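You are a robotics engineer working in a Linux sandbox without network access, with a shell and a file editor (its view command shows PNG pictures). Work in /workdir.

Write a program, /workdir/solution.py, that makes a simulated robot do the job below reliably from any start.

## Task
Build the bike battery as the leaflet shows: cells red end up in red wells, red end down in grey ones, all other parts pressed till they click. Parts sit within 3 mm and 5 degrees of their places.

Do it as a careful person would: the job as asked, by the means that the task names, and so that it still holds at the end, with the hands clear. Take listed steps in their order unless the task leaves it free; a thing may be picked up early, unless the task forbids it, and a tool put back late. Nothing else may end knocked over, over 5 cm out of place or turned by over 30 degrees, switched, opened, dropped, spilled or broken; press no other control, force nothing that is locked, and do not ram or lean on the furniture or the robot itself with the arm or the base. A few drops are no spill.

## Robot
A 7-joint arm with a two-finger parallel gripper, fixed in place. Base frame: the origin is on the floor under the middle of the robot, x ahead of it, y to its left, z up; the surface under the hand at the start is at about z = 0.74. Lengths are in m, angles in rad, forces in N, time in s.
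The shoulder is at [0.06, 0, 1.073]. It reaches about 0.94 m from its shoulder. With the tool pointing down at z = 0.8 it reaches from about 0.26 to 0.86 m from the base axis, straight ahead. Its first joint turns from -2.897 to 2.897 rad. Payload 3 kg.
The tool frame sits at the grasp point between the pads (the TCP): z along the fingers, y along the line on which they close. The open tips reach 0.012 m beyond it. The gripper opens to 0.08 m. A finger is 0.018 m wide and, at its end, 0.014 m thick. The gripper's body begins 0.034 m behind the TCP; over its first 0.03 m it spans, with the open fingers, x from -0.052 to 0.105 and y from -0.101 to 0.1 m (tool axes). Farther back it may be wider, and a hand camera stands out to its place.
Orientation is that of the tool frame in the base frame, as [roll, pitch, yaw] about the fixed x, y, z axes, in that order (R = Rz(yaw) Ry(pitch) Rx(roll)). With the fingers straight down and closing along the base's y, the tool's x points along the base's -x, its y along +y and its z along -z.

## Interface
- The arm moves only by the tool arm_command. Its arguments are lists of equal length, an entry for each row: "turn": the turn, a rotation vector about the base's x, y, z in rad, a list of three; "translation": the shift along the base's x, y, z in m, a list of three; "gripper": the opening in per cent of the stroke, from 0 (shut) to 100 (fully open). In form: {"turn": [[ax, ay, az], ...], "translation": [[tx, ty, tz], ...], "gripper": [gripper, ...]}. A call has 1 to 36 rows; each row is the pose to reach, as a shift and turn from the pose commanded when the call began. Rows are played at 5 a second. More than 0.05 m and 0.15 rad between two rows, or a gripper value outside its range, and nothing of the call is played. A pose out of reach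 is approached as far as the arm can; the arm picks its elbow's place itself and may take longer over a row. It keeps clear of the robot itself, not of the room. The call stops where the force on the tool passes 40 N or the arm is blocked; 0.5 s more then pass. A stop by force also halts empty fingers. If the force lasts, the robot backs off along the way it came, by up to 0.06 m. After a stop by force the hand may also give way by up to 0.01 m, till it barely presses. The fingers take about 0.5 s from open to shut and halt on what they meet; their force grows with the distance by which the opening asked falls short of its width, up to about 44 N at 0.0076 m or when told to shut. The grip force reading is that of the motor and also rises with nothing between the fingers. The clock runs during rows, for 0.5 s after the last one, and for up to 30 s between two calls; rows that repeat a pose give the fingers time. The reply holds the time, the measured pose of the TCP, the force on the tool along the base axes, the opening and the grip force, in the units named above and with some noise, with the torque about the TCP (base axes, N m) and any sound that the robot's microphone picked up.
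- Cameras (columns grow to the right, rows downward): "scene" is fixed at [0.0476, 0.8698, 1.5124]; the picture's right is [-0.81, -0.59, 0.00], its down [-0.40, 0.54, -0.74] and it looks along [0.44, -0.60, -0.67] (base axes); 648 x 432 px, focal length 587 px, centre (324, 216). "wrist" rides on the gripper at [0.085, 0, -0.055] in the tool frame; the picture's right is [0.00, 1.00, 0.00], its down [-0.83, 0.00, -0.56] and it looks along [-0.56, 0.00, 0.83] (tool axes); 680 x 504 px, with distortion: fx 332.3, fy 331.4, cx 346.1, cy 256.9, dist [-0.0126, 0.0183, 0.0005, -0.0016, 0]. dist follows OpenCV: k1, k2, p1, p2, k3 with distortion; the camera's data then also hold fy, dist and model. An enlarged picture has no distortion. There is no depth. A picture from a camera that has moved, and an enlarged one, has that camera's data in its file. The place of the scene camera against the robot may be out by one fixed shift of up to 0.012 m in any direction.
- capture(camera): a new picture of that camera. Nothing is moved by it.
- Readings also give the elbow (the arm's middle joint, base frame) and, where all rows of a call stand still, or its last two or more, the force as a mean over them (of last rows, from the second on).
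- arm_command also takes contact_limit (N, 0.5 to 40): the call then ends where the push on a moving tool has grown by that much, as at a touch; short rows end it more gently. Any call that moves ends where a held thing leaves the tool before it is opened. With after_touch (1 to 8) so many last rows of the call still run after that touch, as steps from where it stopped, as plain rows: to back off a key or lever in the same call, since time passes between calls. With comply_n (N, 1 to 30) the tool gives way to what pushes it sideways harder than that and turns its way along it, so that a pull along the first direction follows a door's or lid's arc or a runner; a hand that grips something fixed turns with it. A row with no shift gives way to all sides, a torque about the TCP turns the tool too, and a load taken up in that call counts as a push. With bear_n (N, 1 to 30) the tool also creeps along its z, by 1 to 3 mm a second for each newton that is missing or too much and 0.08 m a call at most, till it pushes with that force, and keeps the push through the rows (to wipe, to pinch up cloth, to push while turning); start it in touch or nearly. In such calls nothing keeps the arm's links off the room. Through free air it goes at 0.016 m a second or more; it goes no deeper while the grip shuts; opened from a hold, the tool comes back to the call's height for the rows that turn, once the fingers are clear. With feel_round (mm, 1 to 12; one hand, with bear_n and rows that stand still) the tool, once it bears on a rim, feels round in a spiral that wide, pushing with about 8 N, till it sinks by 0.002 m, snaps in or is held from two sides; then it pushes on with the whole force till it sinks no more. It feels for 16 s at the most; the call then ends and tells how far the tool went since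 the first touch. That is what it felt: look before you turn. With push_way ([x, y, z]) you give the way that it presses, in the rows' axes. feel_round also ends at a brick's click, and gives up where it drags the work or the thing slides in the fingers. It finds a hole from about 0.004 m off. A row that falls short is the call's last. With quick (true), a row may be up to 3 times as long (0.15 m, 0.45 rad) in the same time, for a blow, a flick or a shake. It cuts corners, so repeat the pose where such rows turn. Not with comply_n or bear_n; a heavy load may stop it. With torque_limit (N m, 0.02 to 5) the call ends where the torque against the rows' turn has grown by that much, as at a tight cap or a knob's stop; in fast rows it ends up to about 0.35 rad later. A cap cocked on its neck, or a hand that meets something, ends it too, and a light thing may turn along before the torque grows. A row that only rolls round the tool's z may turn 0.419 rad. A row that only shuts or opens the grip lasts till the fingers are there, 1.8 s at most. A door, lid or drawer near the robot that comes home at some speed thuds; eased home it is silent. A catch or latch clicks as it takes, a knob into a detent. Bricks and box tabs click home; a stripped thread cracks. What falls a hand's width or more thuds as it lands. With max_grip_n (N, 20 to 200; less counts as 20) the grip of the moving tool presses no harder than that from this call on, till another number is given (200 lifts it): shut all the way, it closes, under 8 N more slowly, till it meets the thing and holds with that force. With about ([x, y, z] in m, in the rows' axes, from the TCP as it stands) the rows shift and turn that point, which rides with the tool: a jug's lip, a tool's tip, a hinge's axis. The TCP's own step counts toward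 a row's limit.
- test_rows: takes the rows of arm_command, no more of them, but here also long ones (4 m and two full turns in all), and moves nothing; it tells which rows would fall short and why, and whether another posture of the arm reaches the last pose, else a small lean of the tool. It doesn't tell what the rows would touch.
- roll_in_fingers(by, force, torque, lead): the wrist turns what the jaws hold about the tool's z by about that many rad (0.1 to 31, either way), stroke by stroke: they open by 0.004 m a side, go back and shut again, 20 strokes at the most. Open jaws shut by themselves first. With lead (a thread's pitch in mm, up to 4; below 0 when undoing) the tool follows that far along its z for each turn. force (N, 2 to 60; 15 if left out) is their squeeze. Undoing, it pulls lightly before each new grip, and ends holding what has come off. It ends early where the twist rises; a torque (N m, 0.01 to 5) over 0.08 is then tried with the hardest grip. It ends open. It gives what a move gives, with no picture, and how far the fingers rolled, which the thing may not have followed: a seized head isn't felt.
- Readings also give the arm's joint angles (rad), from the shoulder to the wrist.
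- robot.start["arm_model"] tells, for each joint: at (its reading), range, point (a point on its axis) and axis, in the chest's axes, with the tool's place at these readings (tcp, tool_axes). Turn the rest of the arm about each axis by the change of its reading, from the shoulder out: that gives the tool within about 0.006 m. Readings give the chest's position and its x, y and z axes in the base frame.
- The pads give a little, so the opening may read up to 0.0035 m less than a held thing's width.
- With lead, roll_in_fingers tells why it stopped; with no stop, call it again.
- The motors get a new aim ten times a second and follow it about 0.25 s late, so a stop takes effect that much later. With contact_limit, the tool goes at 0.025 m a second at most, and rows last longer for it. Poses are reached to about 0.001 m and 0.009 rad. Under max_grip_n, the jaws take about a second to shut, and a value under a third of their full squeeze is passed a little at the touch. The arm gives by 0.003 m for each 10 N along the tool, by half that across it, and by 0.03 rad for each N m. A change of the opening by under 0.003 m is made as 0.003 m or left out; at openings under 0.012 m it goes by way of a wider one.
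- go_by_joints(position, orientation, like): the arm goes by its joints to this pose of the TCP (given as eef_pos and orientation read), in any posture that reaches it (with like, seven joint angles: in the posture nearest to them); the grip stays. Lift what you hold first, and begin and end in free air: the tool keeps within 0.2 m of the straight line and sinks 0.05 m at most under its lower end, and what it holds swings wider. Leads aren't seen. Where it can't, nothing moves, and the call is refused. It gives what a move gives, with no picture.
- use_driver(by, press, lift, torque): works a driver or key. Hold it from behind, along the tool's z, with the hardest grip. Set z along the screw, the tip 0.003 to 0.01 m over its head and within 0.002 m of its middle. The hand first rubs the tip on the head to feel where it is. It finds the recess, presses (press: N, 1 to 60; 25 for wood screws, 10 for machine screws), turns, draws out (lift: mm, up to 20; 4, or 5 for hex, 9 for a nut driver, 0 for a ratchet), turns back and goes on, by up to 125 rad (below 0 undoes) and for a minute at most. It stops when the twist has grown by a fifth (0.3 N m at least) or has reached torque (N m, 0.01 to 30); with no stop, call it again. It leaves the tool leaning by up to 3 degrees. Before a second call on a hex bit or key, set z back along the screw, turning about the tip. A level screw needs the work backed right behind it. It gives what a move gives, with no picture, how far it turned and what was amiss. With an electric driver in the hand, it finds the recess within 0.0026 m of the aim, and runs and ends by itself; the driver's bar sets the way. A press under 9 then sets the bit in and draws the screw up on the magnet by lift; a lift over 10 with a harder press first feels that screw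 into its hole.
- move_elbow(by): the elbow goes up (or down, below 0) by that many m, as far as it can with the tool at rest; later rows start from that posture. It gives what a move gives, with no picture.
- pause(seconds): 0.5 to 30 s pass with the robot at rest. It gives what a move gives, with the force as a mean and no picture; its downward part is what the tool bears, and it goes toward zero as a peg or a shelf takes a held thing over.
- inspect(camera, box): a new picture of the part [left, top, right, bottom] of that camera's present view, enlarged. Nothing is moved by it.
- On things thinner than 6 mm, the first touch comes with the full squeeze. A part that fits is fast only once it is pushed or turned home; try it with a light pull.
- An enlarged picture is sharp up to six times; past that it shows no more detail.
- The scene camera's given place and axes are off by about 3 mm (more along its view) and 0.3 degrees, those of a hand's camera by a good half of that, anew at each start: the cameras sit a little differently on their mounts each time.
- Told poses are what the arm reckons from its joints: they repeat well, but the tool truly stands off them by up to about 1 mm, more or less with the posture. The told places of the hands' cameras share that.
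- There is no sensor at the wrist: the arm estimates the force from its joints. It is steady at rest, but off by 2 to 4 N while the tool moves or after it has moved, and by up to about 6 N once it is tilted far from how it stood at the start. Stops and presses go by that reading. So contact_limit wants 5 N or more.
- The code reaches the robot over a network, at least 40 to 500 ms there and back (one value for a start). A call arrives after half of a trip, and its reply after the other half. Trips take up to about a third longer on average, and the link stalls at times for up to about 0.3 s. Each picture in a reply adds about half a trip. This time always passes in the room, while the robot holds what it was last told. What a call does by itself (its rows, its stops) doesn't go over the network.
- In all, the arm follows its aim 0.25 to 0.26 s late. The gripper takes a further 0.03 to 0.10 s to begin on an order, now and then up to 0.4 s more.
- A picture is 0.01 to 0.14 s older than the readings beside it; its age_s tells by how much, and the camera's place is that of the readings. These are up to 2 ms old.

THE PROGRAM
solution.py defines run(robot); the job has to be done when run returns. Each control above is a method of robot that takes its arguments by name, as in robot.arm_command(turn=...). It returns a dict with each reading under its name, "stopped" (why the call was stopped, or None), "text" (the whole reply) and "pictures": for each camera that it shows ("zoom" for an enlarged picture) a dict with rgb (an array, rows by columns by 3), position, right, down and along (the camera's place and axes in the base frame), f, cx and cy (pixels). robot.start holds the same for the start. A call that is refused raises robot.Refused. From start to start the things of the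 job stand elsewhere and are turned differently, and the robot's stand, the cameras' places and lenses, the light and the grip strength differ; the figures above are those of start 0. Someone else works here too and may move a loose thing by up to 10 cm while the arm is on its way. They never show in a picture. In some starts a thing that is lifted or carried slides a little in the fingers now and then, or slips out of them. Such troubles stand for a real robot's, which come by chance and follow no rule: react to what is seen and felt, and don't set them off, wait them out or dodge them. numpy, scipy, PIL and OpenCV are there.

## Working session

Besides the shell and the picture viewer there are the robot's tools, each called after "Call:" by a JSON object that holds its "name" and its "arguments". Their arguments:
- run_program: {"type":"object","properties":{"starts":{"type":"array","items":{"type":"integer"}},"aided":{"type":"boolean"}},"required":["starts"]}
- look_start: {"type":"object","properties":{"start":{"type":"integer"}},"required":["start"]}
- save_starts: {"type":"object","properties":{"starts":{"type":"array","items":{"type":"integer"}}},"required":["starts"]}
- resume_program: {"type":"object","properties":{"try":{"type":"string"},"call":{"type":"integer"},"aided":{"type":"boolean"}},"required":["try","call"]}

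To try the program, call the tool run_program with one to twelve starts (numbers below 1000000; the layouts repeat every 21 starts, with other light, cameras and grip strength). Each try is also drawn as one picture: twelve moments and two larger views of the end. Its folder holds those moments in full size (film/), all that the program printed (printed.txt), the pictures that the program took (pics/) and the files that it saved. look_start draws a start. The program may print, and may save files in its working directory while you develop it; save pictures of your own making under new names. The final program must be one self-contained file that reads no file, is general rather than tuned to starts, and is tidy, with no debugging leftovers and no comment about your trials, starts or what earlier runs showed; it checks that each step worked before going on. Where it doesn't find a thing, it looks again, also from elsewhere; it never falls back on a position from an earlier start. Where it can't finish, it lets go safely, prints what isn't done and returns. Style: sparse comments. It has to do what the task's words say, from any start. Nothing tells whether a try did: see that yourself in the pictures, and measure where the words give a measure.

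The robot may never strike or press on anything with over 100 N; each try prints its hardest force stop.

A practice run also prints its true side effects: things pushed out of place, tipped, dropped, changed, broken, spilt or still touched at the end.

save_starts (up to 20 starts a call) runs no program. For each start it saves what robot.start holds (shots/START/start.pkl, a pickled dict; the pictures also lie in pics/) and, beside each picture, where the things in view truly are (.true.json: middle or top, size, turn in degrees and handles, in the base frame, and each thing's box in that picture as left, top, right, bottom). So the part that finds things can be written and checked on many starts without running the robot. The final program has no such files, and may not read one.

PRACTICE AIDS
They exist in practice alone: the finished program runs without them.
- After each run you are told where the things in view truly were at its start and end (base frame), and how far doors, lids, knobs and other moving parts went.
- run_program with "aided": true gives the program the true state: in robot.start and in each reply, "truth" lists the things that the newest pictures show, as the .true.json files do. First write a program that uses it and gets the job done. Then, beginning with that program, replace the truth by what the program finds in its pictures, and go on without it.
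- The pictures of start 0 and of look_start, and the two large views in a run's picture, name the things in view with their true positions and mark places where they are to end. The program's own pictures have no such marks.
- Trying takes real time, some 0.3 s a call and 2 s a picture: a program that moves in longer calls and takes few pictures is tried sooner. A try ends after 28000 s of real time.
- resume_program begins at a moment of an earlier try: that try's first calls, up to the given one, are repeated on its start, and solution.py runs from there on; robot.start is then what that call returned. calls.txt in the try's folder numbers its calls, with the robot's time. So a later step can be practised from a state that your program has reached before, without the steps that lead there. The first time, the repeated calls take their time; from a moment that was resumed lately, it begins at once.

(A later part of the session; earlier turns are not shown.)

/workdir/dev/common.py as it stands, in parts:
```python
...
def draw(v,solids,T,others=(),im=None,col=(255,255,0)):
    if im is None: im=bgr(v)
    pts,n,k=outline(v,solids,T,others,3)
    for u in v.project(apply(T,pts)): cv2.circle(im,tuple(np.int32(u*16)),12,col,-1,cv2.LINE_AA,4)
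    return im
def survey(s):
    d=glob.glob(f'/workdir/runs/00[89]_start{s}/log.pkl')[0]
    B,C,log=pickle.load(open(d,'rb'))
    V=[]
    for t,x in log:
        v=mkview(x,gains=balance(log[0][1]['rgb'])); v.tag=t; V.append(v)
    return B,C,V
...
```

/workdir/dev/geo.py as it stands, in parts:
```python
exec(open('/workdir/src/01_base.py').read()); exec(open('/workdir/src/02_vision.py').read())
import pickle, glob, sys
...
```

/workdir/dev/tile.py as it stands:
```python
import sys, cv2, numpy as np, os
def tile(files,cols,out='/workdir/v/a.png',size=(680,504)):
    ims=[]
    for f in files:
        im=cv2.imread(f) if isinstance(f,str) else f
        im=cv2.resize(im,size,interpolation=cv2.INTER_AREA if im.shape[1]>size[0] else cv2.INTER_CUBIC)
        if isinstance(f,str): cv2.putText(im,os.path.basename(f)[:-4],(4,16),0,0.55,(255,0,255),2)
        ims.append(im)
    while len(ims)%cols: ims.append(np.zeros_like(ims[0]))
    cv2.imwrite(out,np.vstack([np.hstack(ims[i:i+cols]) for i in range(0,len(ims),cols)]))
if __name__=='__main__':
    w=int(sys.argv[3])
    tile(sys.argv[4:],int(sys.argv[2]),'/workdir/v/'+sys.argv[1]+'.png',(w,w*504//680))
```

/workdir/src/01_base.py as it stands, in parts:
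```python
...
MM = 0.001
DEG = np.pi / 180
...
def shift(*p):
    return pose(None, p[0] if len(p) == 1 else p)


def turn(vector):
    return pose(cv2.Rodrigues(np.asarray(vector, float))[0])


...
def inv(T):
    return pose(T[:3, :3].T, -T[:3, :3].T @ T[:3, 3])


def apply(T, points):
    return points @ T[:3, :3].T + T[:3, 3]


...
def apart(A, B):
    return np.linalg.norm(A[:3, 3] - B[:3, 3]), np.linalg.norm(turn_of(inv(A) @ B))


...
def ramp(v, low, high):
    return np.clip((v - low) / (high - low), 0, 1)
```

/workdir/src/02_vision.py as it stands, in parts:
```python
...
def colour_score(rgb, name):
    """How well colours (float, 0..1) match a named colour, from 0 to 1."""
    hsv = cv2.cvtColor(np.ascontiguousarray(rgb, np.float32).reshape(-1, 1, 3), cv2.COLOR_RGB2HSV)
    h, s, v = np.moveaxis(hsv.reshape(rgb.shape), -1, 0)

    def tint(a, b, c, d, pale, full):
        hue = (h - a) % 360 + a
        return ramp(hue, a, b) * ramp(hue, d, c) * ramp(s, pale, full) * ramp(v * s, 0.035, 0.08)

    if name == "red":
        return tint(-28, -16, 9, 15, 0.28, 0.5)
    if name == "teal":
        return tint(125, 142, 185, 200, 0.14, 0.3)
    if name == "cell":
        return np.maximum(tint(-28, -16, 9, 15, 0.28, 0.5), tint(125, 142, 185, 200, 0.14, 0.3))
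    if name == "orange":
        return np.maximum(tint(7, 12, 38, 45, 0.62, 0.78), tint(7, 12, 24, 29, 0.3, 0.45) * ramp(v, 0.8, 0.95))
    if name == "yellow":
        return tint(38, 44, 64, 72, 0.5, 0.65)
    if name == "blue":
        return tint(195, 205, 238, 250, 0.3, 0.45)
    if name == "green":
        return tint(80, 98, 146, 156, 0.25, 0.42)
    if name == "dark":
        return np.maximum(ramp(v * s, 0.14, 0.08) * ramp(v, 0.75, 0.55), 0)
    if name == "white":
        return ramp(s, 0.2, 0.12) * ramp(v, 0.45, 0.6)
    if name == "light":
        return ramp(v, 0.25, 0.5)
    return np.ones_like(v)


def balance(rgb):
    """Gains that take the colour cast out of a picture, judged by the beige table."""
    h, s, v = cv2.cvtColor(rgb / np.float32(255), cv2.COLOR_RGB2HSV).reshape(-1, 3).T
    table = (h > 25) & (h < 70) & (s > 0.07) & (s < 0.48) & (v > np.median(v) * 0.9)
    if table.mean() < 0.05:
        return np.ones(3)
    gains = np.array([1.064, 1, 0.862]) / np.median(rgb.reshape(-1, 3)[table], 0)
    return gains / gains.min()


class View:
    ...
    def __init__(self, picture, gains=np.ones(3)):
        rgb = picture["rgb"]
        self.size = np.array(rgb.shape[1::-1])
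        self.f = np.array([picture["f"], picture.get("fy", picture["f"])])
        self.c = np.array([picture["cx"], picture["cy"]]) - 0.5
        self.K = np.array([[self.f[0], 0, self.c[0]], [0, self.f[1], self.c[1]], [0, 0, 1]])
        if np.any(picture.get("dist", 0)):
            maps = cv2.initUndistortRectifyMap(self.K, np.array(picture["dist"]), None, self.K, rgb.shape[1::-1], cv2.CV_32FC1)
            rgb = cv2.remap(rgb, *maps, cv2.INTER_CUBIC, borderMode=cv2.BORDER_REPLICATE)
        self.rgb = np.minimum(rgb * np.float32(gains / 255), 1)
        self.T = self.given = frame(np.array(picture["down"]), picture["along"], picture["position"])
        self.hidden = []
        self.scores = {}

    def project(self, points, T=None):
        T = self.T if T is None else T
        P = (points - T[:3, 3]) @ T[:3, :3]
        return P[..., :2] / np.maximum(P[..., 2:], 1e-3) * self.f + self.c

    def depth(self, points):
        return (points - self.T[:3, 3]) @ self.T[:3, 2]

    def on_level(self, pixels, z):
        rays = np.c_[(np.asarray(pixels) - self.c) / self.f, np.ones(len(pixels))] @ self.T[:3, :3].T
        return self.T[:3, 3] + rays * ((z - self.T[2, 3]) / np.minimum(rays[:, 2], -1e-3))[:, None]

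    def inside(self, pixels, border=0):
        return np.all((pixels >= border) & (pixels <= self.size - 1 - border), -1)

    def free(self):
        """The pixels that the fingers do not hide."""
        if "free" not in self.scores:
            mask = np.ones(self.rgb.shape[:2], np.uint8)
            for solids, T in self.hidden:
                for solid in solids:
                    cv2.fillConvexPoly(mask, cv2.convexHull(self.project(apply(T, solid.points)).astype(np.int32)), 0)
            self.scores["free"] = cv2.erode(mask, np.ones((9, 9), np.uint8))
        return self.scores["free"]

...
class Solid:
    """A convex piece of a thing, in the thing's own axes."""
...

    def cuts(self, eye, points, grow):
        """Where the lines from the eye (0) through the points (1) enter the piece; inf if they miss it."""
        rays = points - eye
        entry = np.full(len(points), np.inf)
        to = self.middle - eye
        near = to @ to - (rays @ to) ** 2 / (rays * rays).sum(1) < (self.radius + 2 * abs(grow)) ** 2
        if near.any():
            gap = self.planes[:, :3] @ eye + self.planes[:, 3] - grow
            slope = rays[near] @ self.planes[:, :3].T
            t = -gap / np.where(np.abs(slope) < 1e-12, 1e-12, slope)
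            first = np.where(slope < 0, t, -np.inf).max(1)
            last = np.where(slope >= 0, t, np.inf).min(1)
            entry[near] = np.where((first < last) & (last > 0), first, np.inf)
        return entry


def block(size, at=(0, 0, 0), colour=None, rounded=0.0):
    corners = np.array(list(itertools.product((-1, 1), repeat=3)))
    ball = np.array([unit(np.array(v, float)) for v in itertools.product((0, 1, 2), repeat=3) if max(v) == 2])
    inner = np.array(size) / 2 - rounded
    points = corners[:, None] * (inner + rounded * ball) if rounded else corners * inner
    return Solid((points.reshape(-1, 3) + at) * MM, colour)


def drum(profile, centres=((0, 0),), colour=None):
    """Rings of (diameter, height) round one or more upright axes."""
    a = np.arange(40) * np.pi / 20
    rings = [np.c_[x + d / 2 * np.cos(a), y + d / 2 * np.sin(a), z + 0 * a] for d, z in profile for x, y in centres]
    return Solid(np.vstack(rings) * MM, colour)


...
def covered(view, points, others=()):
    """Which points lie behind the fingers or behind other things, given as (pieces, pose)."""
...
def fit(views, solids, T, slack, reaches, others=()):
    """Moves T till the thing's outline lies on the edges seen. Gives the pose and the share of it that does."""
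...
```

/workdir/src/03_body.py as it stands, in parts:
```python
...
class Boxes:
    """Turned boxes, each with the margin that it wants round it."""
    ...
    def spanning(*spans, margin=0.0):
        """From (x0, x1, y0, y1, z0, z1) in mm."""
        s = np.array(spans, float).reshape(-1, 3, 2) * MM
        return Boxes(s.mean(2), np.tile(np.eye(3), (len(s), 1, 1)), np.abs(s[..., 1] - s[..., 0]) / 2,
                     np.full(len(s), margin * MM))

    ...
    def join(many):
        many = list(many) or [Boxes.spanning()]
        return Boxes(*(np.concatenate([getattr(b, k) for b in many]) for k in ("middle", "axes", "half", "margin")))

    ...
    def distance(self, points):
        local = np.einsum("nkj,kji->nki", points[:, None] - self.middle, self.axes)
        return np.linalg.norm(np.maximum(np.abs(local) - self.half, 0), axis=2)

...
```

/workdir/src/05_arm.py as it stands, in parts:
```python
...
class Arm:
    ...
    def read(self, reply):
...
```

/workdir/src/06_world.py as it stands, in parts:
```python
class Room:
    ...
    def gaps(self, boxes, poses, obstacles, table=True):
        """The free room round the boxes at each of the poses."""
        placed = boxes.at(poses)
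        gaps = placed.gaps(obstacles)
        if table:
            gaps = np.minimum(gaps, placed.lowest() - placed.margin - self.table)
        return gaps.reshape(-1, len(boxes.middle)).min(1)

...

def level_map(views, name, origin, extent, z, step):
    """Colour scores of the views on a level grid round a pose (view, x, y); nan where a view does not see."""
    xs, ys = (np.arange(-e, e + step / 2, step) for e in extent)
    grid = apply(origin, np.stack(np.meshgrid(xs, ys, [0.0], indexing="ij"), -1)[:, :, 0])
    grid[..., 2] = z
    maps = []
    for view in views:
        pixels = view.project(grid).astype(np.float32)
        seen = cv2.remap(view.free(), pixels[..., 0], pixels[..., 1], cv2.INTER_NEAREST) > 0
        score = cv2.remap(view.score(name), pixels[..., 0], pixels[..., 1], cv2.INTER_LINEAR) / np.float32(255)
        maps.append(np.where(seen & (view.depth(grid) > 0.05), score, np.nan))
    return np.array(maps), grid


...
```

View /workdir/v/a.png

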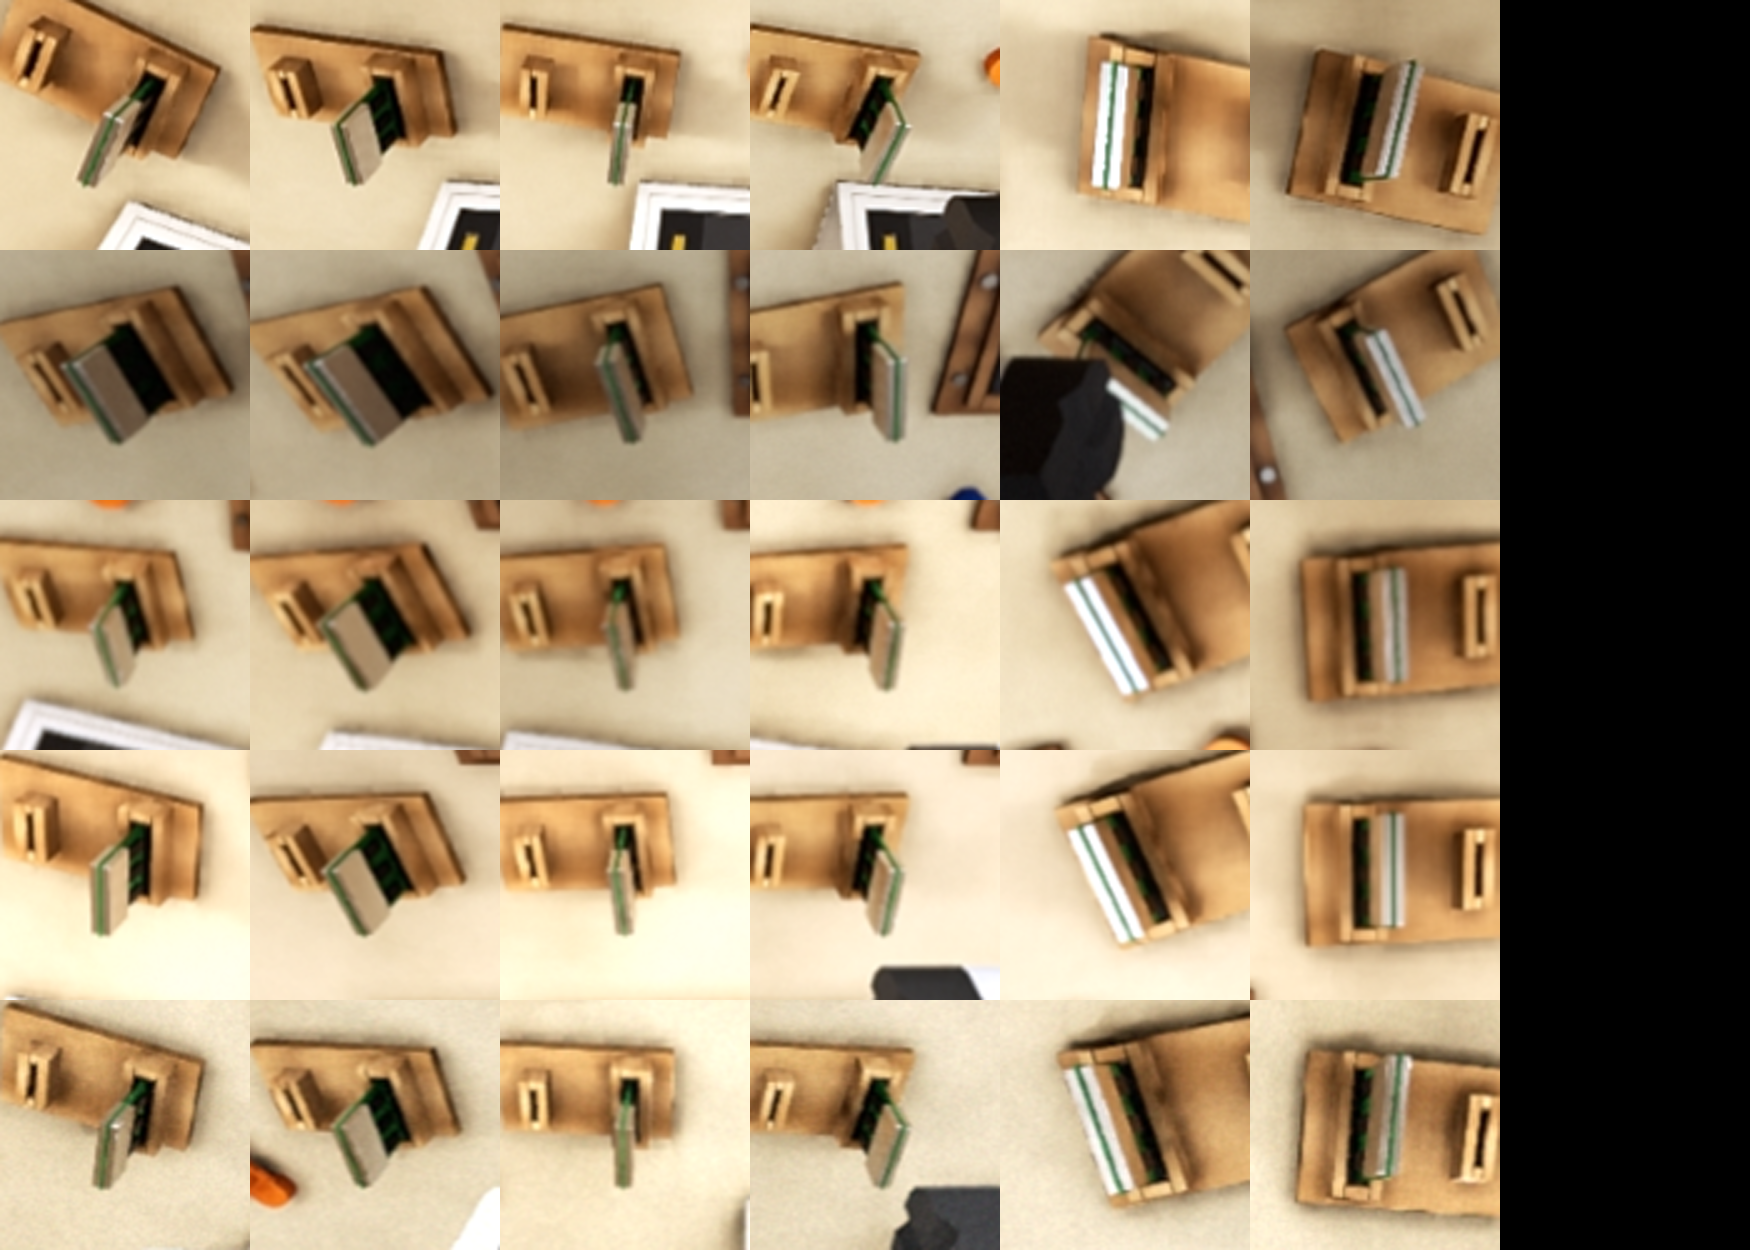

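```bash
cd /workdir && python3 - <<'EOF'
s=open('src/02_vision.py').read()
a=s.index('    if name == "red":'); b=s.index('def balance')
s=s[:a]+'''    if name == "red":
        return tint(-28, -16, 10, 16, 0.28, 0.5)
    if name == "teal":
        return tint(120, 138, 185, 200, 0.14, 0.3)
    if name == "orange":
        return tint(10, 16, 39, 45, 0.6, 0.75)
    if name == "yellow":
        return tint(42, 48, 66, 74, 0.45, 0.62)
    if name == "blue":
        return tint(195, 205, 238, 250, 0.3, 0.45)
    if name == "green":
        return tint(75, 92, 146, 156, 0.25, 0.42)
    if name == "board":
        return np.maximum(tint(75, 92, 146, 156, 0.25, 0.42), ramp(v, 0.3, 0.18))
    if name == "wood":
        return tint(20, 26, 40, 45, 0.33, 0.44) * ramp(s, 0.8, 0.7)
    if name == "table":
        return ramp(h, 15, 28) * ramp(h, 75, 62) * ramp(s, 0.04, 0.08) * ramp(s, 0.42, 0.32) * ramp(v, 0.4, 0.55)
    if name == "dark":
        return ramp(v * s, 0.17, 0.11) * ramp(v, 0.72, 0.55)
    if name == "white":
        return ramp(s, 0.125, 0.075) * ramp(v, 0.5, 0.65)
    return np.ones_like(v)


'''+s[b:]
open('src/02_vision.py','w').write(s)
EOF
cat > src/04_things.py <<'EOF'
# ---------------------------------------------------------------- the things (sizes in mm)

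class Kind:
    """A sort of thing: its shape, and the ways in which it can lie as (turn in degrees, height of what it lies on)."""

    def __init__(self, name, solids, boxes, rests=(((0, 0, 0), 0),), round_=False):
        self.name, self.solids, self.boxes, self.round = name, solids, boxes, round_
        self.points = np.vstack([s.points for s in solids])
        self.middle = (self.points.min(0) + self.points.max(0)) / 2
        self.radius = np.linalg.norm(self.points - self.middle, axis=1).max()
        self.rests = [self.resting(turn(np.array(vector) * DEG), height * MM) for vector, height in rests]
        self.marks = {}
        chance = np.random.default_rng(0)
        for solid in solids:
            if solid.colour not in (None, "any"):
                points = solid.middle + 0.85 * (chance.uniform(solid.points.min(0), solid.points.max(0), (200, 3)) - solid.middle)
                points = points[solid.depth(points) > 0][:30]
                self.marks[solid.colour] = np.vstack([self.marks.get(solid.colour, points[:0]), points])

    def resting(self, R, height=0.0):
        """The pose, turned by R, in which it lies at that height with its middle over the origin."""
        return shift(*-apply(R, self.middle)[:2], height - apply(R, self.points)[:, 2].min()) @ R


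def cover_shell():
    points = block((71.9, 166.7, 100), (0, 0, 39.9), rounded=5.5).points
    points[:, 2] = np.maximum(points[:, 2], 0)
    return Solid(points, "dark")


# The case's axes: x across, y towards the charging socket, z up from the table.
FLOOR = 12
WELLS = [((2 * row - 1) * 19, (column - 2) * 26, (row + column) % 2 == 0) for column in range(5) for row in (1, 0)]
CASE = Kind("case",
            [drum([(24.06, 21), (24.06, 38)], [(x, y)], "red" if red else None) for x, y, red in WELLS]
            + [block((57, 17.5, 16), (0, -79, 20))],
            Boxes.spanning((-62, 62, -150, 126, 0, 4), (-50, 50, -138, 114, 0, 11), (-33, 33, -92, 68, 0, 19),
                           (-31, 31, -64, 64, 0, 38), (-29, 29, -88, -70, 0, 28), (-17, 17, -121, -109, 0, 28),
                           (-7, 7, 84, 98, 0, 24)))
CELL = Kind("cell",
            [drum([(18, -32.5), (18, 18)], colour="teal"), drum([(18.2, 18), (18.2, 31.2)], colour="red"),
             drum([(8, 31.2), (8, 32.5)])],
            Boxes.spanning((-9, 9, -5.5, 5.5, -32.5, 32.5), (-5.5, 5.5, -9, 9, -32.5, 32.5)),
            [((0, a, 0), h) for a, h in ((0, 0), (90, 0), (180, 0), (0, 4), (180, 4), (52, 0), (70, 0), (110, 0), (128, 0),
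                                         (90, 12), (90, 24))], True)
BRIDGE = Kind("bridge",
              [drum([(24.7, 0), (24.7, 6.2)], [(0, y)], "orange") for y in (-19, 19)]
              + [drum([(24.7, 6.2), (24.7, 9.3), (23.9, 9.7)], [(0, -19), (0, 19)], "orange"),
                 block((14.5, 11.9, 14), (0, 0, 16.5), "orange", 1.2)],
              Boxes.spanning((-12, 12, -26, 26, 0, 9.5), (-8, 8, -31, 31, 0, 9.5), (-7, 7, -6, 6, 9.5, 23.5)),
              [((0, 0, 0), 0), ((0, 90, 0), 0), ((180, 0, 0), 0), ((152, 0, 0), 0), ((0, 110, 0), 0), ((0, 0, 0), 12)])
BOARD = Kind("control board",
             [block((1.5, 50, 42), (0, 0, 34.9), "board"), block((10, 50, 14), (0, 0, 7), "board")]
             + [block((4.25, 47.9, 18.9), (x, 0, 45.4), "any", 0.4) for x in (-2.87, 2.87)],
             Boxes.spanning((-5, 5, -25, 25, 0, 56)), [((0, 0, 0), 0), ((0, 90, 0), 0), ((0, 0, 0), 8)])
FUSE = Kind("fuse",
            [block((9, 29.2, 21), (0, 0, 10.5), "yellow", 1.2)] + [block((1, 8, 12.5), (0, y, -6.25), "any") for y in (-8, 8)],
            Boxes.spanning((-4.5, 4.5, -14.6, 14.6, 0, 21), (-0.5, 0.5, -12, 12, -12.5, 0)),
            [((0, 90, 0), 0), ((90, 0, 0), 0), ((0, 180, 0), 0), ((0, 0, 0), 8), ((0, 90, 0), 12)])
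CAP = Kind("socket cap", [drum([(19.9, 0), (19.9, 16.3), (17.5, 17.6)], colour="blue")],
           Boxes.spanning((-10, 10, -6, 6, 0, 17.6), (-6, 6, -10, 10, 0, 17.6)),
           [((0, 0, 0), 0), ((0, 90, 0), 0), ((0, 0, 0), 12)], True)
COVER = Kind("cover",
             [cover_shell(), block((11.5, 70, 20), (0, 0, 96), "dark", 2), block((0.4, 109.9, 34), (-36.1, 0, 47.4), "white")],
             Boxes.spanning((-36, 36, -83.5, 83.5, 0, 90), (-6, 6, -35, 35, 90, 106)),
             [((0, 0, 0), 0), ((0, 90, 0), 0), ((0, -90, 0), 0)])
TRAY = Kind("tray", [block((84, 232, 24), (0, 0, 12), "white")], Boxes.spanning((-42, 42, -116, 116, 0, 24), margin=0.5))
STAND = Kind("board stand",
             [block((107, 70, 8), (31.5, 0, 4), "wood"), block((24, 64, 14), (0, 0, 15), "wood"), block((16, 38, 12.5), (60, 0, 14.2), "wood")],
             Boxes.spanning((-22, 85, -35, 35, 0, 8), (-12, 12, -32, 32, 8, 22), (52, 68, -19, 19, 8, 20.5)))
LEAFLET = Kind("leaflet", [block((2, 420, 306), (1, 0, 153), "white")], Boxes.spanning((0, 150, -210, 210, -60, 306), margin=6),
               [((0, 27.3, 0), 1)])


class Thing:
    def __init__(self, kind, T):
        self.kind, self.T = kind, T
        self.placed = False

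    def boxes(self):
        return self.kind.boxes.at(self.T)

    def middle(self):
        return apply(self.T, self.kind.middle)


EOF
python3 - <<'EOF'
s=open('/workdir/src/02_vision.py').read()
s=s.replace('''    def cuts(self, eye''','''    def depth(self, points):
        return -(points @ self.planes[:, :3].T + self.planes[:, 3]).max(-1)

    def cuts(self, eye''')
open('/workdir/src/02_vision.py','w').write(s)
s=open('/workdir/src/06_world.py').read()
a=s.index('def level_map')
open('/workdir/src/06_world.py','w').write(s[:a])
open('/workdir/dev/old_find.py','w').write(s[a:])
EOF
cat > src/07_find.py <<'EOF'
# ---------------------------------------------------------------- finding things

class Hull:
    """A grid over the table that tells how well each place shows a colour in the views that see it."""
    STEP = 3 * MM

    def __init__(self, views, origin, low, high, least=2):
        self.views, self.origin = views, origin @ shift(low)
        self.shape = (np.ceil((np.array(high) - low) / self.STEP).astype(int) + 1)[::-1]
        self.seen = [self.spread(view, view.free()) for view in views]
        count = np.sum(self.seen, 0, dtype=np.float32)
        self.share = np.where(count >= least, 1 / (255 * np.maximum(count, 1)), 0).astype(np.float32)
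        self.volumes = {}

    def spread(self, view, image):
        P = view.K @ (inv(view.T) @ self.origin)[:3] * (self.STEP, self.STEP, self.STEP, 1)
        layers = np.array([cv2.warpPerspective(image, np.c_[P[:, :2], P[:, 2] * k + P[:, 3]], self.shape[:0:-1].tolist(),
                                               flags=cv2.INTER_LINEAR | cv2.WARP_INVERSE_MAP) for k in range(self.shape[0])])
        return layers * (np.add.outer(P[2, 1] * np.arange(self.shape[1]), P[2, 0] * np.arange(self.shape[2])) + P[2, 3] > 0.05)

    def of(self, colour):
        if colour not in self.volumes:
            total = np.zeros(self.shape, np.uint16)
            for view, seen in zip(self.views, self.seen):
                total += self.spread(view, view.score(colour)) * seen
            self.volumes[colour] = total * self.share
        return self.volumes[colour]

    def mean(self, colour, places, points):
        """The mean score of the points, set down at each of the places (x, y in grid steps)."""
        steps = np.round(points / self.STEP).astype(int)
        steps = steps[steps[:, 2] < self.shape[0]]
        x, y = (np.clip(places[:, k, None] + steps[:, k], 0, self.shape[2 - k] - 1) for k in (0, 1))
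        return self.of(colour)[np.maximum(steps[:, 2], 0), y, x].mean(1)

    def search(self, kind, limit, taken=()):
        """Likely poses of a kind of thing, the best first: (score, pose)."""
        grain = max(self.STEP, kind.radius / 14)
        stride = int(round(grain / self.STEP))
        main = next(iter(kind.marks))
        found = []
        for number, rest in enumerate(kind.rests):
            corners = apply(rest, kind.points)
            levels = np.clip(np.round(np.array([corners[:, 2].min(), corners[:, 2].max()]) / self.STEP), 0, None).astype(int)
            top = self.of(main)[levels[0]:levels[1] + 1].max(0)
            wide = int(2.2 * kind.radius / self.STEP) | 1
            top = top - cv2.morphologyEx(top, cv2.MORPH_OPEN, np.ones((wide, wide), np.uint8))
            y, x = np.nonzero(cv2.dilate(top, np.ones((3, 3), np.uint8))[::stride, ::stride] > 0.4)
            places = np.c_[x, y] * stride
            middles = apply(self.origin, np.c_[places, 0 * x + levels.mean()] * self.STEP)
            if taken and len(places):
                places = places[Boxes.join(t.boxes() for t in taken).distance(middles).min(1) > 0]
            if not len(places):
                continue
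            inner, outer = rim(corners, grain)
            count = 1 if kind.round and abs(rest[2, 2]) > 0.99 else int(np.ceil(2 * np.pi * kind.radius / (1.6 * grain)))
            for yaw in np.arange(count) * 2 * np.pi / count:
                R = turn(Z * yaw)
                marks = [self.mean(c, places, apply(R @ rest, p)) for c, p in kind.marks.items()]
                score = (0.6 * marks[0] + 0.4 * self.mean(main, places, apply(R, inner)) + 0.4 * sum(marks[1:])
                         - 0.6 * self.mean(main, places, apply(R, outer)))
                found += [(score[i], number, yaw, *places[i]) for i in np.flatnonzero(score > limit)]
        found = np.array(sorted(found, reverse=True)).reshape(-1, 5)
        while len(found):
            score, number, yaw, x, y = found[0]
            yield score, self.origin @ shift(x * self.STEP, y * self.STEP, 0) @ turn(Z * yaw) @ kind.rests[int(number)]
            close = np.hypot(found[:, 3] - x, found[:, 4] - y) * self.STEP < 0.45 * kind.radius
            found = found[~(close & (found[:, 1] == number) & (np.cos(found[:, 2] - yaw) > 0.5))]


def rim(corners, grain):
    """Points just inside and just outside a thing's outline as seen from above."""
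    ring = corners[cv2.convexHull((corners[:, :2] / MM).astype(np.float32), returnPoints=False)[:, 0]]
    ring[:, 2] = [corners[np.linalg.norm(corners[:, :2] - p[:2], axis=1) < MM, 2].mean() for p in ring]
    ring = np.vstack([ring, ring[0]])
    ends = np.r_[0, np.cumsum(np.linalg.norm(np.diff(ring[:, :2], axis=0), axis=1))]
    at = (np.arange(28) + 0.5) / 28 * ends[-1]
    points = np.stack([np.interp(at, ends, c) for c in ring.T], 1)
    side = np.diff(ring, axis=0)[np.searchsorted(ends, at) - 1]
    out = np.c_[side[:, 1], -side[:, 0], 0 * at] / np.linalg.norm(side[:, :2], axis=1)[:, None]
    return points - out * grain * 0.8, points + out * grain * 1.6


def find_case(view, table):
    """The case, by the chequer of its red wells."""
    centre = view.on_level([view.c], table)[0]
    hull = Hull([view], shift(centre), (-0.5, -0.5, 0.033), (0.5, 0.5, 0.033), 1)
    red = cv2.blur(hull.of("red")[0], (7, 7))
    best = []
    for yaw in np.arange(0, 360, 6) * DEG:
        R = turn(Z * yaw)
        at = [np.roll(red, -np.round(apply(R, np.array([x, y, 0]) * MM)[:2] / hull.STEP).astype(int), (1, 0)) for x, y, _ in WELLS]
        reds = np.array([a for a, w in zip(at, WELLS) if w[2]])
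        score = reds.min(0) + reds.mean(0) - 2 * np.mean([a for a, w in zip(at, WELLS) if not w[2]], 0)
        j, i = np.unravel_index(score.argmax(), score.shape)
        best.append((score[j, i], hull.origin @ shift(i * hull.STEP, j * hull.STEP, -0.033) @ R))
    score, T = max(best, key=lambda b: b[0])
    if score < 0.4:
        return None
    T, share = fit([view], CASE.solids, T, (0.02, 0.02, 0, 0, 0, 0.2), np.array([7, 5, 3, 3, 2]) * MM)
    return T if share > 0.35 else None


EOF
sed -n '/^def calibrate/,$p' dev/old_find.py >> src/07_find.py
cat > dev/d1.py <<'EOF'
exec(open('/workdir/dev/common.py').read())
import itertools as it
for s in map(int,sys.argv[1:]):
    B,C,V=survey(s); S=[v for v in V if v.tag!='cal']
    t=time.time(); print('case',apart(find_case(S[0],0.74),B))
    H=Hull(S,B,(-0.27,-0.72,0),(0.42,0.72,0.1)); print('hull',time.time()-t)
    for k,n in ((LEAFLET,3),(COVER,4),(TRAY,2),(STAND,3),(CELL,0),(BRIDGE,0),(FUSE,4),(CAP,3),(BOARD,3)):
        t=time.time(); R=list(it.islice(H.search(k,0.25),60)); print(k.name,len(R),round(time.time()-t,1))
        last=[]
        for sc,T in R[:n or 60]:
            L=inv(B)@T; m=apply(L,k.middle)
            if not n and any(np.linalg.norm(m-l)<0.02 for l in last): continue
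            last.append(m); print('   ',round(sc,2),(m/MM).round(),Rotation.from_matrix(L[:3,:3]).as_euler('xyz',degrees=True).round())
EOF
python3 -W ignore dev/d1.py 17
```

```text
case (np.float64(0.0013732986919674753), np.float64(0.00018445400769194885))
hull 0.24768495559692383
leaflet 60 0.2
    0.62 [306. 126. 137.] [ -0.  27. -13.]
    0.58 [-252.  540.  137.] [  0.  27. -92.]
    0.58 [414. 144. 137.] [ 0. 27. 85.]
cover 60 8.6
    1.0 [294.  -6.  36.] [-170.   90.    0.]
    0.96 [288. -54.  36.] [170.  90.   0.]
    0.92 [270. -24.  36.] [-177.  -90.    0.]
    0.91 [144. 318.  36.] [-177.   90.    0.]
tray 60 0.2
    0.7 [  9. 288.  12.] [0. 0. 0.]
    0.68 [  9. 297.  12.] [  0.   0. 177.]
board stand 60 0.4
    0.72 [ 144. -234.   11.] [  0.   0. -92.]
    0.71 [ 144. -234.   11.] [ 0.  0. 85.]
    0.55 [ 138. -252.   11.] [  0.   0. 151.]
cell 60 1.1
    1.05 [ 18. 159.  27.] [ 0. 52. 88.]
    0.71 [144. 444.  32.] [0. 0. 0.]
    0.69 [-15. 336.  36.] [-180.    0. -180.]
    0.69 [ 33. 240.  32.] [0. 0. 0.]
    0.68 [-72. 243.  32.] [0. 0. 0.]
    0.68 [-15. 240.  36.] [-180.    0. -180.]
    0.68 [ 33. 288.  36.] [-180.    0. -180.]
    0.66 [-132.  360.   32.] [0. 0. 0.]
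    0.62 [ 33. 336.  36.] [-180.    0. -180.]
    0.6 [ 33. 192.  36.] [-180.    0. -180.]
    0.55 [ 18. 144.   9.] [104.  90.   0.]
bridge 60 3.1
    0.92 [  78. -345.   12.] [   0.    0. -147.]
    0.91 [ 216. -339.   12.] [  0.   0. -57.]
    0.89 [  36. -252.   12.] [  0.   0. 115.]
    0.84 [-102. -327.   12.] [   0.    0. -155.]
    0.82 [-123. -243.   12.] [   0.    0. -131.]
    0.64 [  66. -327.   13.] [ 152.    0. -147.]
fuse 60 0.2
    0.62 [ -33. -498.    4.] [-62.  90.   0.]
    0.6 [ -27. -489.    4.] [124.  90.   0.]
    0.56 [ -27. -495.    4.] [-149.   90.    0.]
    0.55 [ -33. -495.    4.] [12. 90.  0.]
socket cap 60 0.2
    0.96 [ -87. -135.    9.] [0. 0. 0.]
    0.9 [ -87. -135.   10.] [40. 90.  0.]
    0.89 [ -87. -135.   10.] [160.  90.   0.]
control board 60 2.2
    0.66 [-270.  -75.   36.] [ 0.  0. 86.]
    0.62 [-270.  -75.   36.] [  0.   0. -94.]
    0.59 [-270.  -75.   28.] [ 0.  0. 86.]
```

```bash
cd /workdir && python3 - <<'EOF'
s=open('/workdir/src/07_find.py').read()
a=s.index('    def search('); b=s.index('def rim(')
s=s[:a]+'''    def table(self):
        """The table top as a mask, with all that stands on it."""
        bare = cv2.morphologyEx((self.of("table")[0] > 0.6).astype(np.uint8), cv2.MORPH_OPEN, np.ones((9, 9), np.uint8))
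        outlines = cv2.findContours(bare, cv2.RETR_EXTERNAL, cv2.CHAIN_APPROX_SIMPLE)[0]
        large = [o for o in outlines if cv2.contourArea(o) * self.STEP ** 2 > 0.02]
        return cv2.fillConvexPoly(0 * bare, cv2.convexHull(np.vstack(large)), 1) if large else 0 * bare + 1

    def search(self, kind, limit):
        """Likely poses of a kind of thing, the best first, with their scores."""
        grain = kind.grain
        stride = int(round(grain / self.STEP))
        main = next(iter(kind.marks))
        table = self.table()
        found = [np.zeros((0, 5))]
        for number, rest in enumerate(kind.rests):
            corners = apply(rest, kind.points)
            low, high = (int(max(z, 0) / self.STEP + 0.5) for z in (corners[:, 2].min(), corners[:, 2].max()))
            top = cv2.dilate(self.of(main)[low:high + 1].max(0), np.ones((2 * stride + 1,) * 2, np.uint8)) * table
            places = np.argwhere(top[::stride, ::stride] > 0.45)[:, ::-1] * stride
            inner, outer = rim(corners, grain)
            count = 1 if kind.round and abs(rest[2, 2]) > 0.99 else int(2 * np.pi * kind.radius / (1.6 * grain)) + 1
            for yaw in np.arange(count) * 2 * np.pi / count:
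                R = turn(Z * yaw)
                score = 0.4 * self.mean(main, places, apply(R, inner)) - 0.6 * self.mean(main, places, apply(R, outer))
                good = score > 0
                at, score = places[good], score[good]
                for colour, points in kind.marks.items():
                    score += (0.6 if colour == main else 0.4) * self.mean(colour, at, apply(R @ rest, points))
                found.append(np.c_[score, at, 0 * score + yaw, 0 * score + number][score > limit])
        found = np.vstack(found)
        found = found[np.argsort(-found[:, 0])]
        while len(found):
            score, x, y, yaw, number = found[0]
            yield score, self.origin @ shift(x * self.STEP, y * self.STEP, 0) @ turn(Z * yaw) @ kind.rests[int(number)]
            close = np.hypot(found[:, 1] - x, found[:, 2] - y) * self.STEP < 0.45 * kind.radius
            found = found[~(close & (found[:, 4] == number) & (np.cos(found[:, 3] - yaw) > 0.5))]


'''+s[b:]
s=s.replace("        steps = steps[steps[:, 2] < self.shape[0]]\n","        steps = steps[steps[:, 2] < self.shape[0]]\n")
s=s.replace('''def find_case(''','''def likeness(views, kind, T, others=()):
    """How well the views show a thing's colours where it is taken to be; nan if none of them sees it."""
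    scores = []
    for view in views:
        for colour, marks in kind.marks.items():
            points = apply(T, marks)
            pixels = view.project(points)
            seen = view.inside(pixels, 1) & ~covered(view, points, others)
            eye = apply(inv(T), view.T[:3, 3])
            entries = np.array([solid.cuts(eye, marks, 0) for solid in kind.solids])
            seen &= np.array([solid.colour == colour for solid in kind.solids])[entries.argmin(0)]
            u, v = pixels[seen].round().astype(int).T
            scores += list(colour_score(view.rgb[v, u], colour)) if seen.any() else []
    return np.mean(scores) if len(scores) >= 8 else np.nan


def shapes(things, but=None):
    return [(t.kind.solids, t.T) for t in things if t is not but]


def judged(views, kind, T, others, reach):
    """A pose fitted to the views, free to lean, and how well it agrees with them."""
    steps = np.geomspace(reach, 2 * MM, 5)
    T, share = fit(views, kind.solids, T, (0.02, 0.02, 0, 0, 0, 0.3), steps[:3], others)
    if kind is not LEAFLET:
        T, share = fit(views, kind.solids, T, (0.02, 0.02, 0.01, 0.2, 0.2, 0.3), steps[2:], others)
    return share * np.nan_to_num(likeness(views, kind, T, others)), T


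def locate(hull, kind, count, known):
    """Up to so many things of a kind, apart from the known things."""
    guesses = list(itertools.islice(hull.search(kind, 0.3), 40 * count + 20))
    things = []
    for _ in range(count + 4):
        obstacles = Boxes.join(t.boxes() for t in known + things if t.kind not in (TRAY, STAND) or kind not in (CELL, BOARD, FUSE))
        guesses = [g for g in guesses if kind.boxes.at(g[1]).gaps(obstacles).min() > -0.004 - kind.grain]
        if not guesses or len(things) == count:
            break
        top, middle = guesses[0][0], apply(guesses[0][1], kind.middle)
        near = [np.linalg.norm(apply(T, kind.middle) - middle) < 0.5 * kind.radius for _, T in guesses]
        rivals = [g for g, n in zip(guesses, near) if n and g[0] > top - 0.16][:8]
        guesses = [g for g, n in zip(guesses, near) if not n]
        others = shapes(t for t in known + things if np.linalg.norm(t.middle() - middle) < t.kind.radius + kind.radius + 0.1)
        merit, T = max((judged(hull.views, kind, T, others, 2 * kind.grain) for _, T in rivals), key=lambda r: r[0])
        if merit > 0.2:
            things.append(Thing(kind, T))
        LOG.append((kind.name, top, len(rivals), merit, T))
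    return things


LOG = []


def find_case(''')
open('/workdir/src/07_find.py','w').write(s)
s=open('/workdir/src/04_things.py').read()
s=s.replace("        self.rests = [","        self.grain = max(3 * MM, self.radius / 18)\n        self.rests = [")
open('/workdir/src/04_things.py','w').write(s)
EOF
cat > dev/d1.py <<'EOF'
exec(open('/workdir/dev/common.py').read())
ims=[]
for s in map(int,sys.argv[1:]):
    B,C,V=survey(s); S=[v for v in V if v.tag!='cal']
    H=Hull(S,B,(-0.27,-0.72,0),(0.42,0.72,0.1))
    known=[Thing(CASE,B)]
    for k,n in ((LEAFLET,1),(COVER,1),(TRAY,1),(STAND,1),(CELL,10),(BRIDGE,5),(FUSE,1),(CAP,1),(BOARD,1)):
        t=time.time(); LOG.clear(); known+=locate(H,k,n,known); print(k.name,round(time.time()-t,1))
        for name,top,nr,merit,T in LOG:
            L=inv(B)@T; m=apply(L,k.middle)
            print('   ',round(top,2),nr,round(merit,2),(m/MM).round(),Rotation.from_matrix(L[:3,:3]).as_euler('xyz',degrees=True).round())
    for v in (S[2],S[3]):
        im=None
        for t in known: im=draw(v,t.kind.solids,t.T,im=im,col=(255,0,255))
        ims.append(im)
tile(ims,2,'/workdir/v/a.png',(900,667))
EOF
python3 -W ignore dev/d1.py 17
```

```text
leaflet 0.5
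    0.59 4 0.22 [445.  33. 137.] [ 0. 27. -1.]
cover 1.8
    0.98 3 0.26 [287. -20.  40.] [143.  84. -43.]
tray 0.4
    0.69 3 0.46 [  8. 289.  13.] [   0.    0. -180.]
board stand 0.7
    0.72 2 0.56 [ 145. -237.   10.] [ -1.  -2. -95.]
cell 2.7
    1.05 2 0.82 [ 17. 160.  27.] [-2. 53. 86.]
    0.71 2 0.57 [146. 445.  32.] [ 1. -1.  7.]
    0.69 4 0.42 [-15. 336.  34.] [-177.   -1.  165.]
    0.69 2 0.67 [ 34. 239.  37.] [-2. -1.  2.]
    0.68 2 0.65 [-71. 247.  34.] [ 0.  0. 27.]
    0.68 4 0.45 [-13. 240.  34.] [180.   1. 178.]
    0.68 3 0.46 [ 33. 287.  38.] [-178.   -1. -169.]
    0.66 3 0.68 [-132.  364.   34.] [ 0.  0. -5.]
    0.62 4 0.35 [ 34. 336.  41.] [-177.   -3. -168.]
    0.6 4 0.41 [ 33. 192.  38.] [-178.   -1.  169.]
bridge 2.5
    0.92 4 0.92 [  78. -345.   12.] [  -0.   -1. -150.]
    0.91 3 0.95 [ 217. -339.   12.] [  1.   2. -58.]
    0.89 3 0.9 [  35. -252.   12.] [ -0.   1. -66.]
    0.84 4 0.75 [-103. -326.   12.] [   0.   -2. -153.]
    0.82 4 0.77 [-124. -244.   12.] [-0.  2. 52.]
fuse 0.4
    0.62 4 0.61 [ -27. -487.    4.] [141.  88.  23.]
socket cap 0.4
    0.96 5 0.97 [ -86. -134.    8.] [ 0.  1. -8.]
control board 1.6
    0.54 6 0.31 [107. 332.  37.] [2. 0. 1.]
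```

View /workdir/v/a.png

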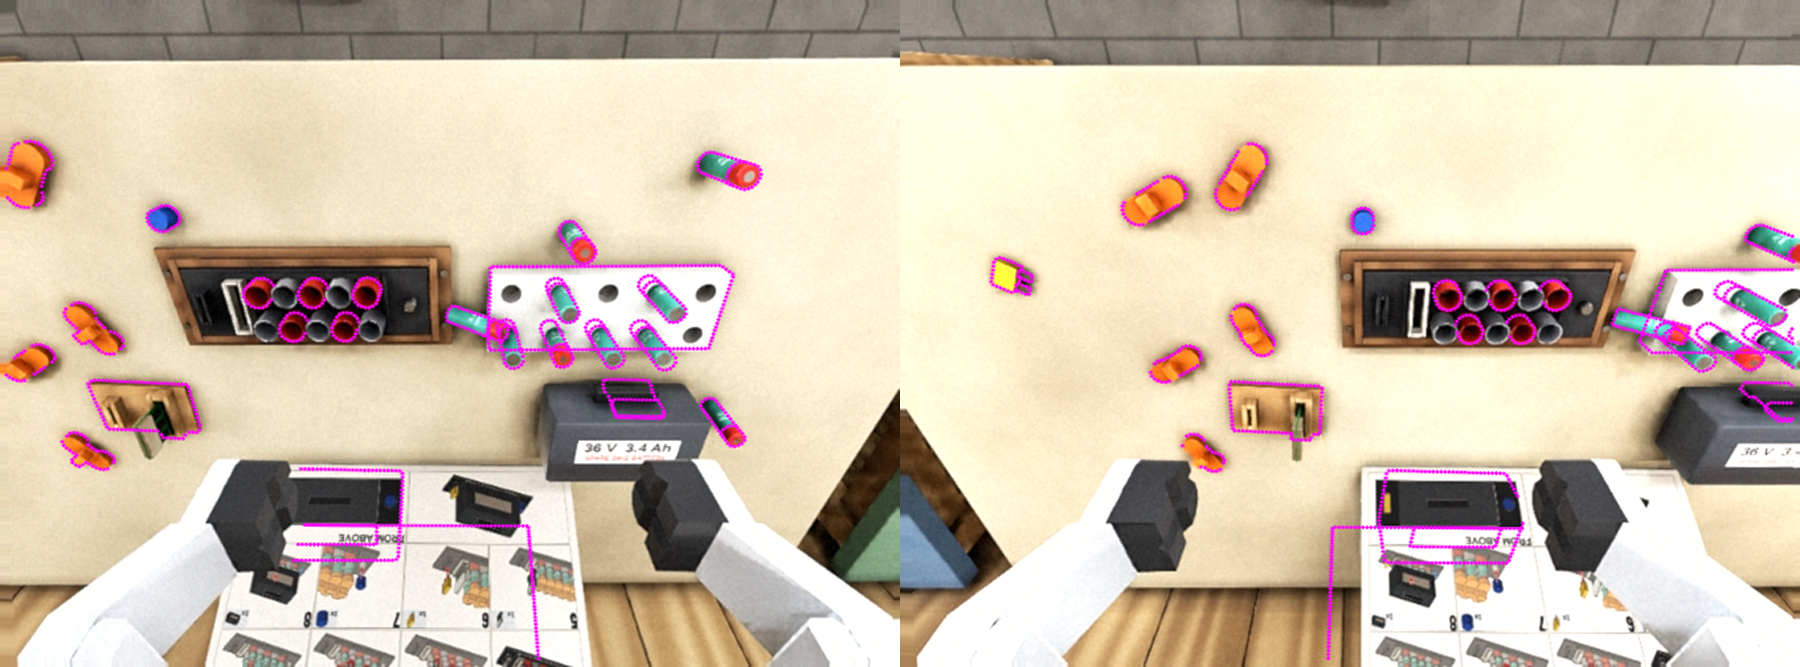

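```bash
cd /workdir && python3 - <<'EOF'
s=open('/workdir/src/02_vision.py').read()
s=s.replace('''    if name == "dark":''','''    if name == "paper":
        return 1 - ramp(h, 15, 28) * ramp(h, 75, 62) * ramp(s, 0.075, 0.125) * ramp(v, 0.3, 0.45)
    if name == "dark":''')
s=s.replace('''            rgb = cv2.remap(rgb, *maps, cv2.INTER_CUBIC, borderMode=cv2.BORDER_REPLICATE)
''','''            rgb = cv2.remap(rgb, *maps, cv2.INTER_CUBIC, borderMode=cv2.BORDER_REPLICATE)
            self.border = 12
''').replace('''        if np.any(picture.get("dist", 0)):''','''        self.border = 0
        if np.any(picture.get("dist", 0)):''')
s=s.replace('''        return np.all((pixels >= border) & (pixels <= self.size - 1 - border), -1)''','''        return np.all((pixels >= self.border + border) & (pixels <= self.size - 1 - self.border - border), -1)''')
s=s.replace('''            mask = np.ones(self.rgb.shape[:2], np.uint8)
''','''            mask = np.pad(np.ones(self.size[::-1] - 2 * self.border, np.uint8), self.border)
''')
open('/workdir/src/02_vision.py','w').write(s)
s=open('/workdir/src/04_things.py').read()
s=s.replace('(1, 0, 153), "white")','(1, 0, 153), "paper")')
open('/workdir/src/04_things.py','w').write(s)
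EOF
cat > dev/d2.py <<'EOF'
exec(open('/workdir/dev/common.py').read())
ims=[]
for s in range(20):
    B,C,V=survey(s); S=[v for v in V if v.tag!='cal']
    H=Hull(S,B,(-0.27,-0.72,0),(0.48,0.72,0.1))
    known=[Thing(CASE,B)]; line=f'{s}'
    for k,n in ((LEAFLET,1),(COVER,1),(TRAY,1),(STAND,1)):
        LOG.clear(); known+=locate(H,k,n,known); line+=' | '+k.name[:4]
        for name,top,nr,merit,T in LOG:
            L=inv(B)@T; m=apply(L,k.middle)
            line+=f' {top:.2f} {nr} {merit:.2f} {(m/MM).round().astype(int)} {np.degrees(np.arctan2(-L[0,1],L[1,1])):.0f}'
    print(line)
    v=S[0]; im=None
    for t in known[1:]: im=draw(v,t.kind.solids,t.T,im=im,col=(255,0,255))
    v=S[6+1]; im2=None
    for t in known[1:]: im2=draw(v,t.kind.solids,t.T,im=im2,col=(255,0,255))
    ims.append(im2[:380])
tile(ims,4,'/workdir/v/a.png',(490,274))
EOF
python3 -W ignore dev/d2.py
```

```text
0 | leaf 0.98 1 0.82 [317 -39 137] -5 | cove 0.93 2 0.91 [192 325  36] 145 | tray 0.69 2 0.37 [  1 280  15] -178 | boar 0.62 5 0.53 [ 136 -266   12] -101
1 | leaf 0.97 1 0.81 [306 -15 137] -1 | cove 0.86 5 0.86 [207 378  37] 11 | tray 0.70 2 0.50 [ 17 281  13] 179 | boar 0.57 5 0.36 [  28 -296   11] 63
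2 | leaf 0.96 1 0.76 [335 -88 137] 1 | cove 0.93 2 0.84 [217 228  38] -64 | tray 0.66 2 0.34 [-71 268  13] -1 | boar 0.60 8 0.36 [ 154 -181   12] -104
3 | leaf 0.97 1 0.88 [316 -74 137] -4 | cove 0.86 2 0.74 [121 245  53] -4 | tray 0.75 2 0.57 [  0 302  14] -176 | boar 0.69 2 0.54 [ 114 -216   10] -66
4 | leaf 0.96 1 0.86 [339 -22 137] -6 | cove 0.86 2 0.86 [139 236  37] -171 | tray 0.73 2 0.36 [-58 265  15] -32 | boar 0.62 5 0.49 [ 118 -240   12] -55
5 | leaf 0.91 1 0.71 [ 314 -153  137] 14 | cove 0.85 4 0.81 [212 191  37] -96 | tray 0.69 3 0.46 [  9 288  14] 180 | boar 0.71 2 0.54 [ 128 -210   12] -84
6 | leaf 0.87 2 0.68 [341  24 137] -1 | cove 0.74 2 0.26 [172 188  35] -177 | tray 0.70 2 0.36 [ 23 317  14] 177 | boar 0.69 2 0.54 [  18 -241   10] -79
7 | leaf 0.91 1 0.66 [353  58 137] 8 | cove 0.89 3 0.84 [137 123  38] 172 | tray 0.72 2 0.52 [  3 279  18] 179 | boar 0.75 2 0.57 [  -4 -229   13] -92
8 | leaf 0.99 1 0.74 [ 336 -118  137] -12 | cove 0.96 1 0.83 [126 116  38] 178 | tray 0.69 3 0.48 [  8 288  18] -180 | boar 0.57 8 0.42 [ 106 -245   14] -84
9 | leaf 0.92 1 0.67 [339 -66 137] 7 | cove 0.76 8 0.81 [138  78  37] 12 | tray 0.67 2 0.37 [ -5 291  14] -179 | boar 0.66 6 0.49 [ 159 -203   12] -90
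10 | leaf 0.99 1 0.86 [350  41 137] -12 | cove 0.89 2 0.87 [134 219  35] -161 | tray 0.68 2 0.41 [-24 303  13] 179 | boar 0.63 6 0.39 [ 176 -143   10] 93
11 | leaf 0.85 2 0.64 [348  70 137] 1 | cove 0.81 6 0.82 [164  84  38] -9 | tray 0.75 2 0.56 [ 10 288  17] 180 | boar 0.71 2 0.55 [ 142 -229   11] -83
12 | leaf 0.97 1 0.80 [343 -67 137] 0 | cove 0.83 4 0.83 [254 307  38] 46 | tray 0.71 2 0.44 [ 14 288  14] -177 | boar 0.64 5 0.46 [  98 -223   12] -80
13 | leaf 0.86 1 0.82 [339 -82 137] 2 | cove 0.88 6 0.84 [165 150  35] 175 | tray 0.68 3 0.47 [  8 289  14] 180 | boar 0.72 2 0.56 [ 114 -239   10] -89
14 | leaf 0.92 1 0.78 [342 -90 137] -4 | cove 0.76 8 0.86 [149  34  36] -14 | tray 0.71 2 0.54 [  8 288  15] -180 | boar 0.58 8 0.42 [ 110 -229   11] -90
15 | leaf 0.99 1 0.88 [ 297 -133  137] 12 | cove 0.87 3 0.87 [247 233  35] 91 | tray 0.75 2 0.54 [  7 304  14] -180 | boar 0.78 2 0.59 [ 129 -189   10] -87
16 | leaf 0.89 2 0.72 [350  58 137] 5 | cove 0.89 3 0.84 [134 -54  37] -146 | tray 0.69 3 0.45 [ 39 330  15] 176 | boar 0.63 4 0.52 [ 108 -244   12] -91
17 | leaf 0.93 1 0.73 [320  75 137] -1 | cove 0.86 3 0.83 [148 323  36] 180 | tray 0.69 2 0.46 [  8 289  13] -180 | boar 0.72 2 0.56 [ 145 -237   10] -95
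18 | leaf 0.99 1 0.78 [358 -14 137] -10 | cove 0.89 3 0.76 [234 320  40] 70 | tray 0.67 2 0.35 [ -9 276  19] -3 | boar 0.59 8 0.49 [  95 -262   12] -111
19 | leaf 0.94 1 0.72 [347  20 137] -1 | cove 0.88 2 0.78 [252 328  39] 108 | tray 0.66 3 0.35 [ 10 288  17] 179 | boar 0.61 8 0.45 [ 188 -118   13] -120
```

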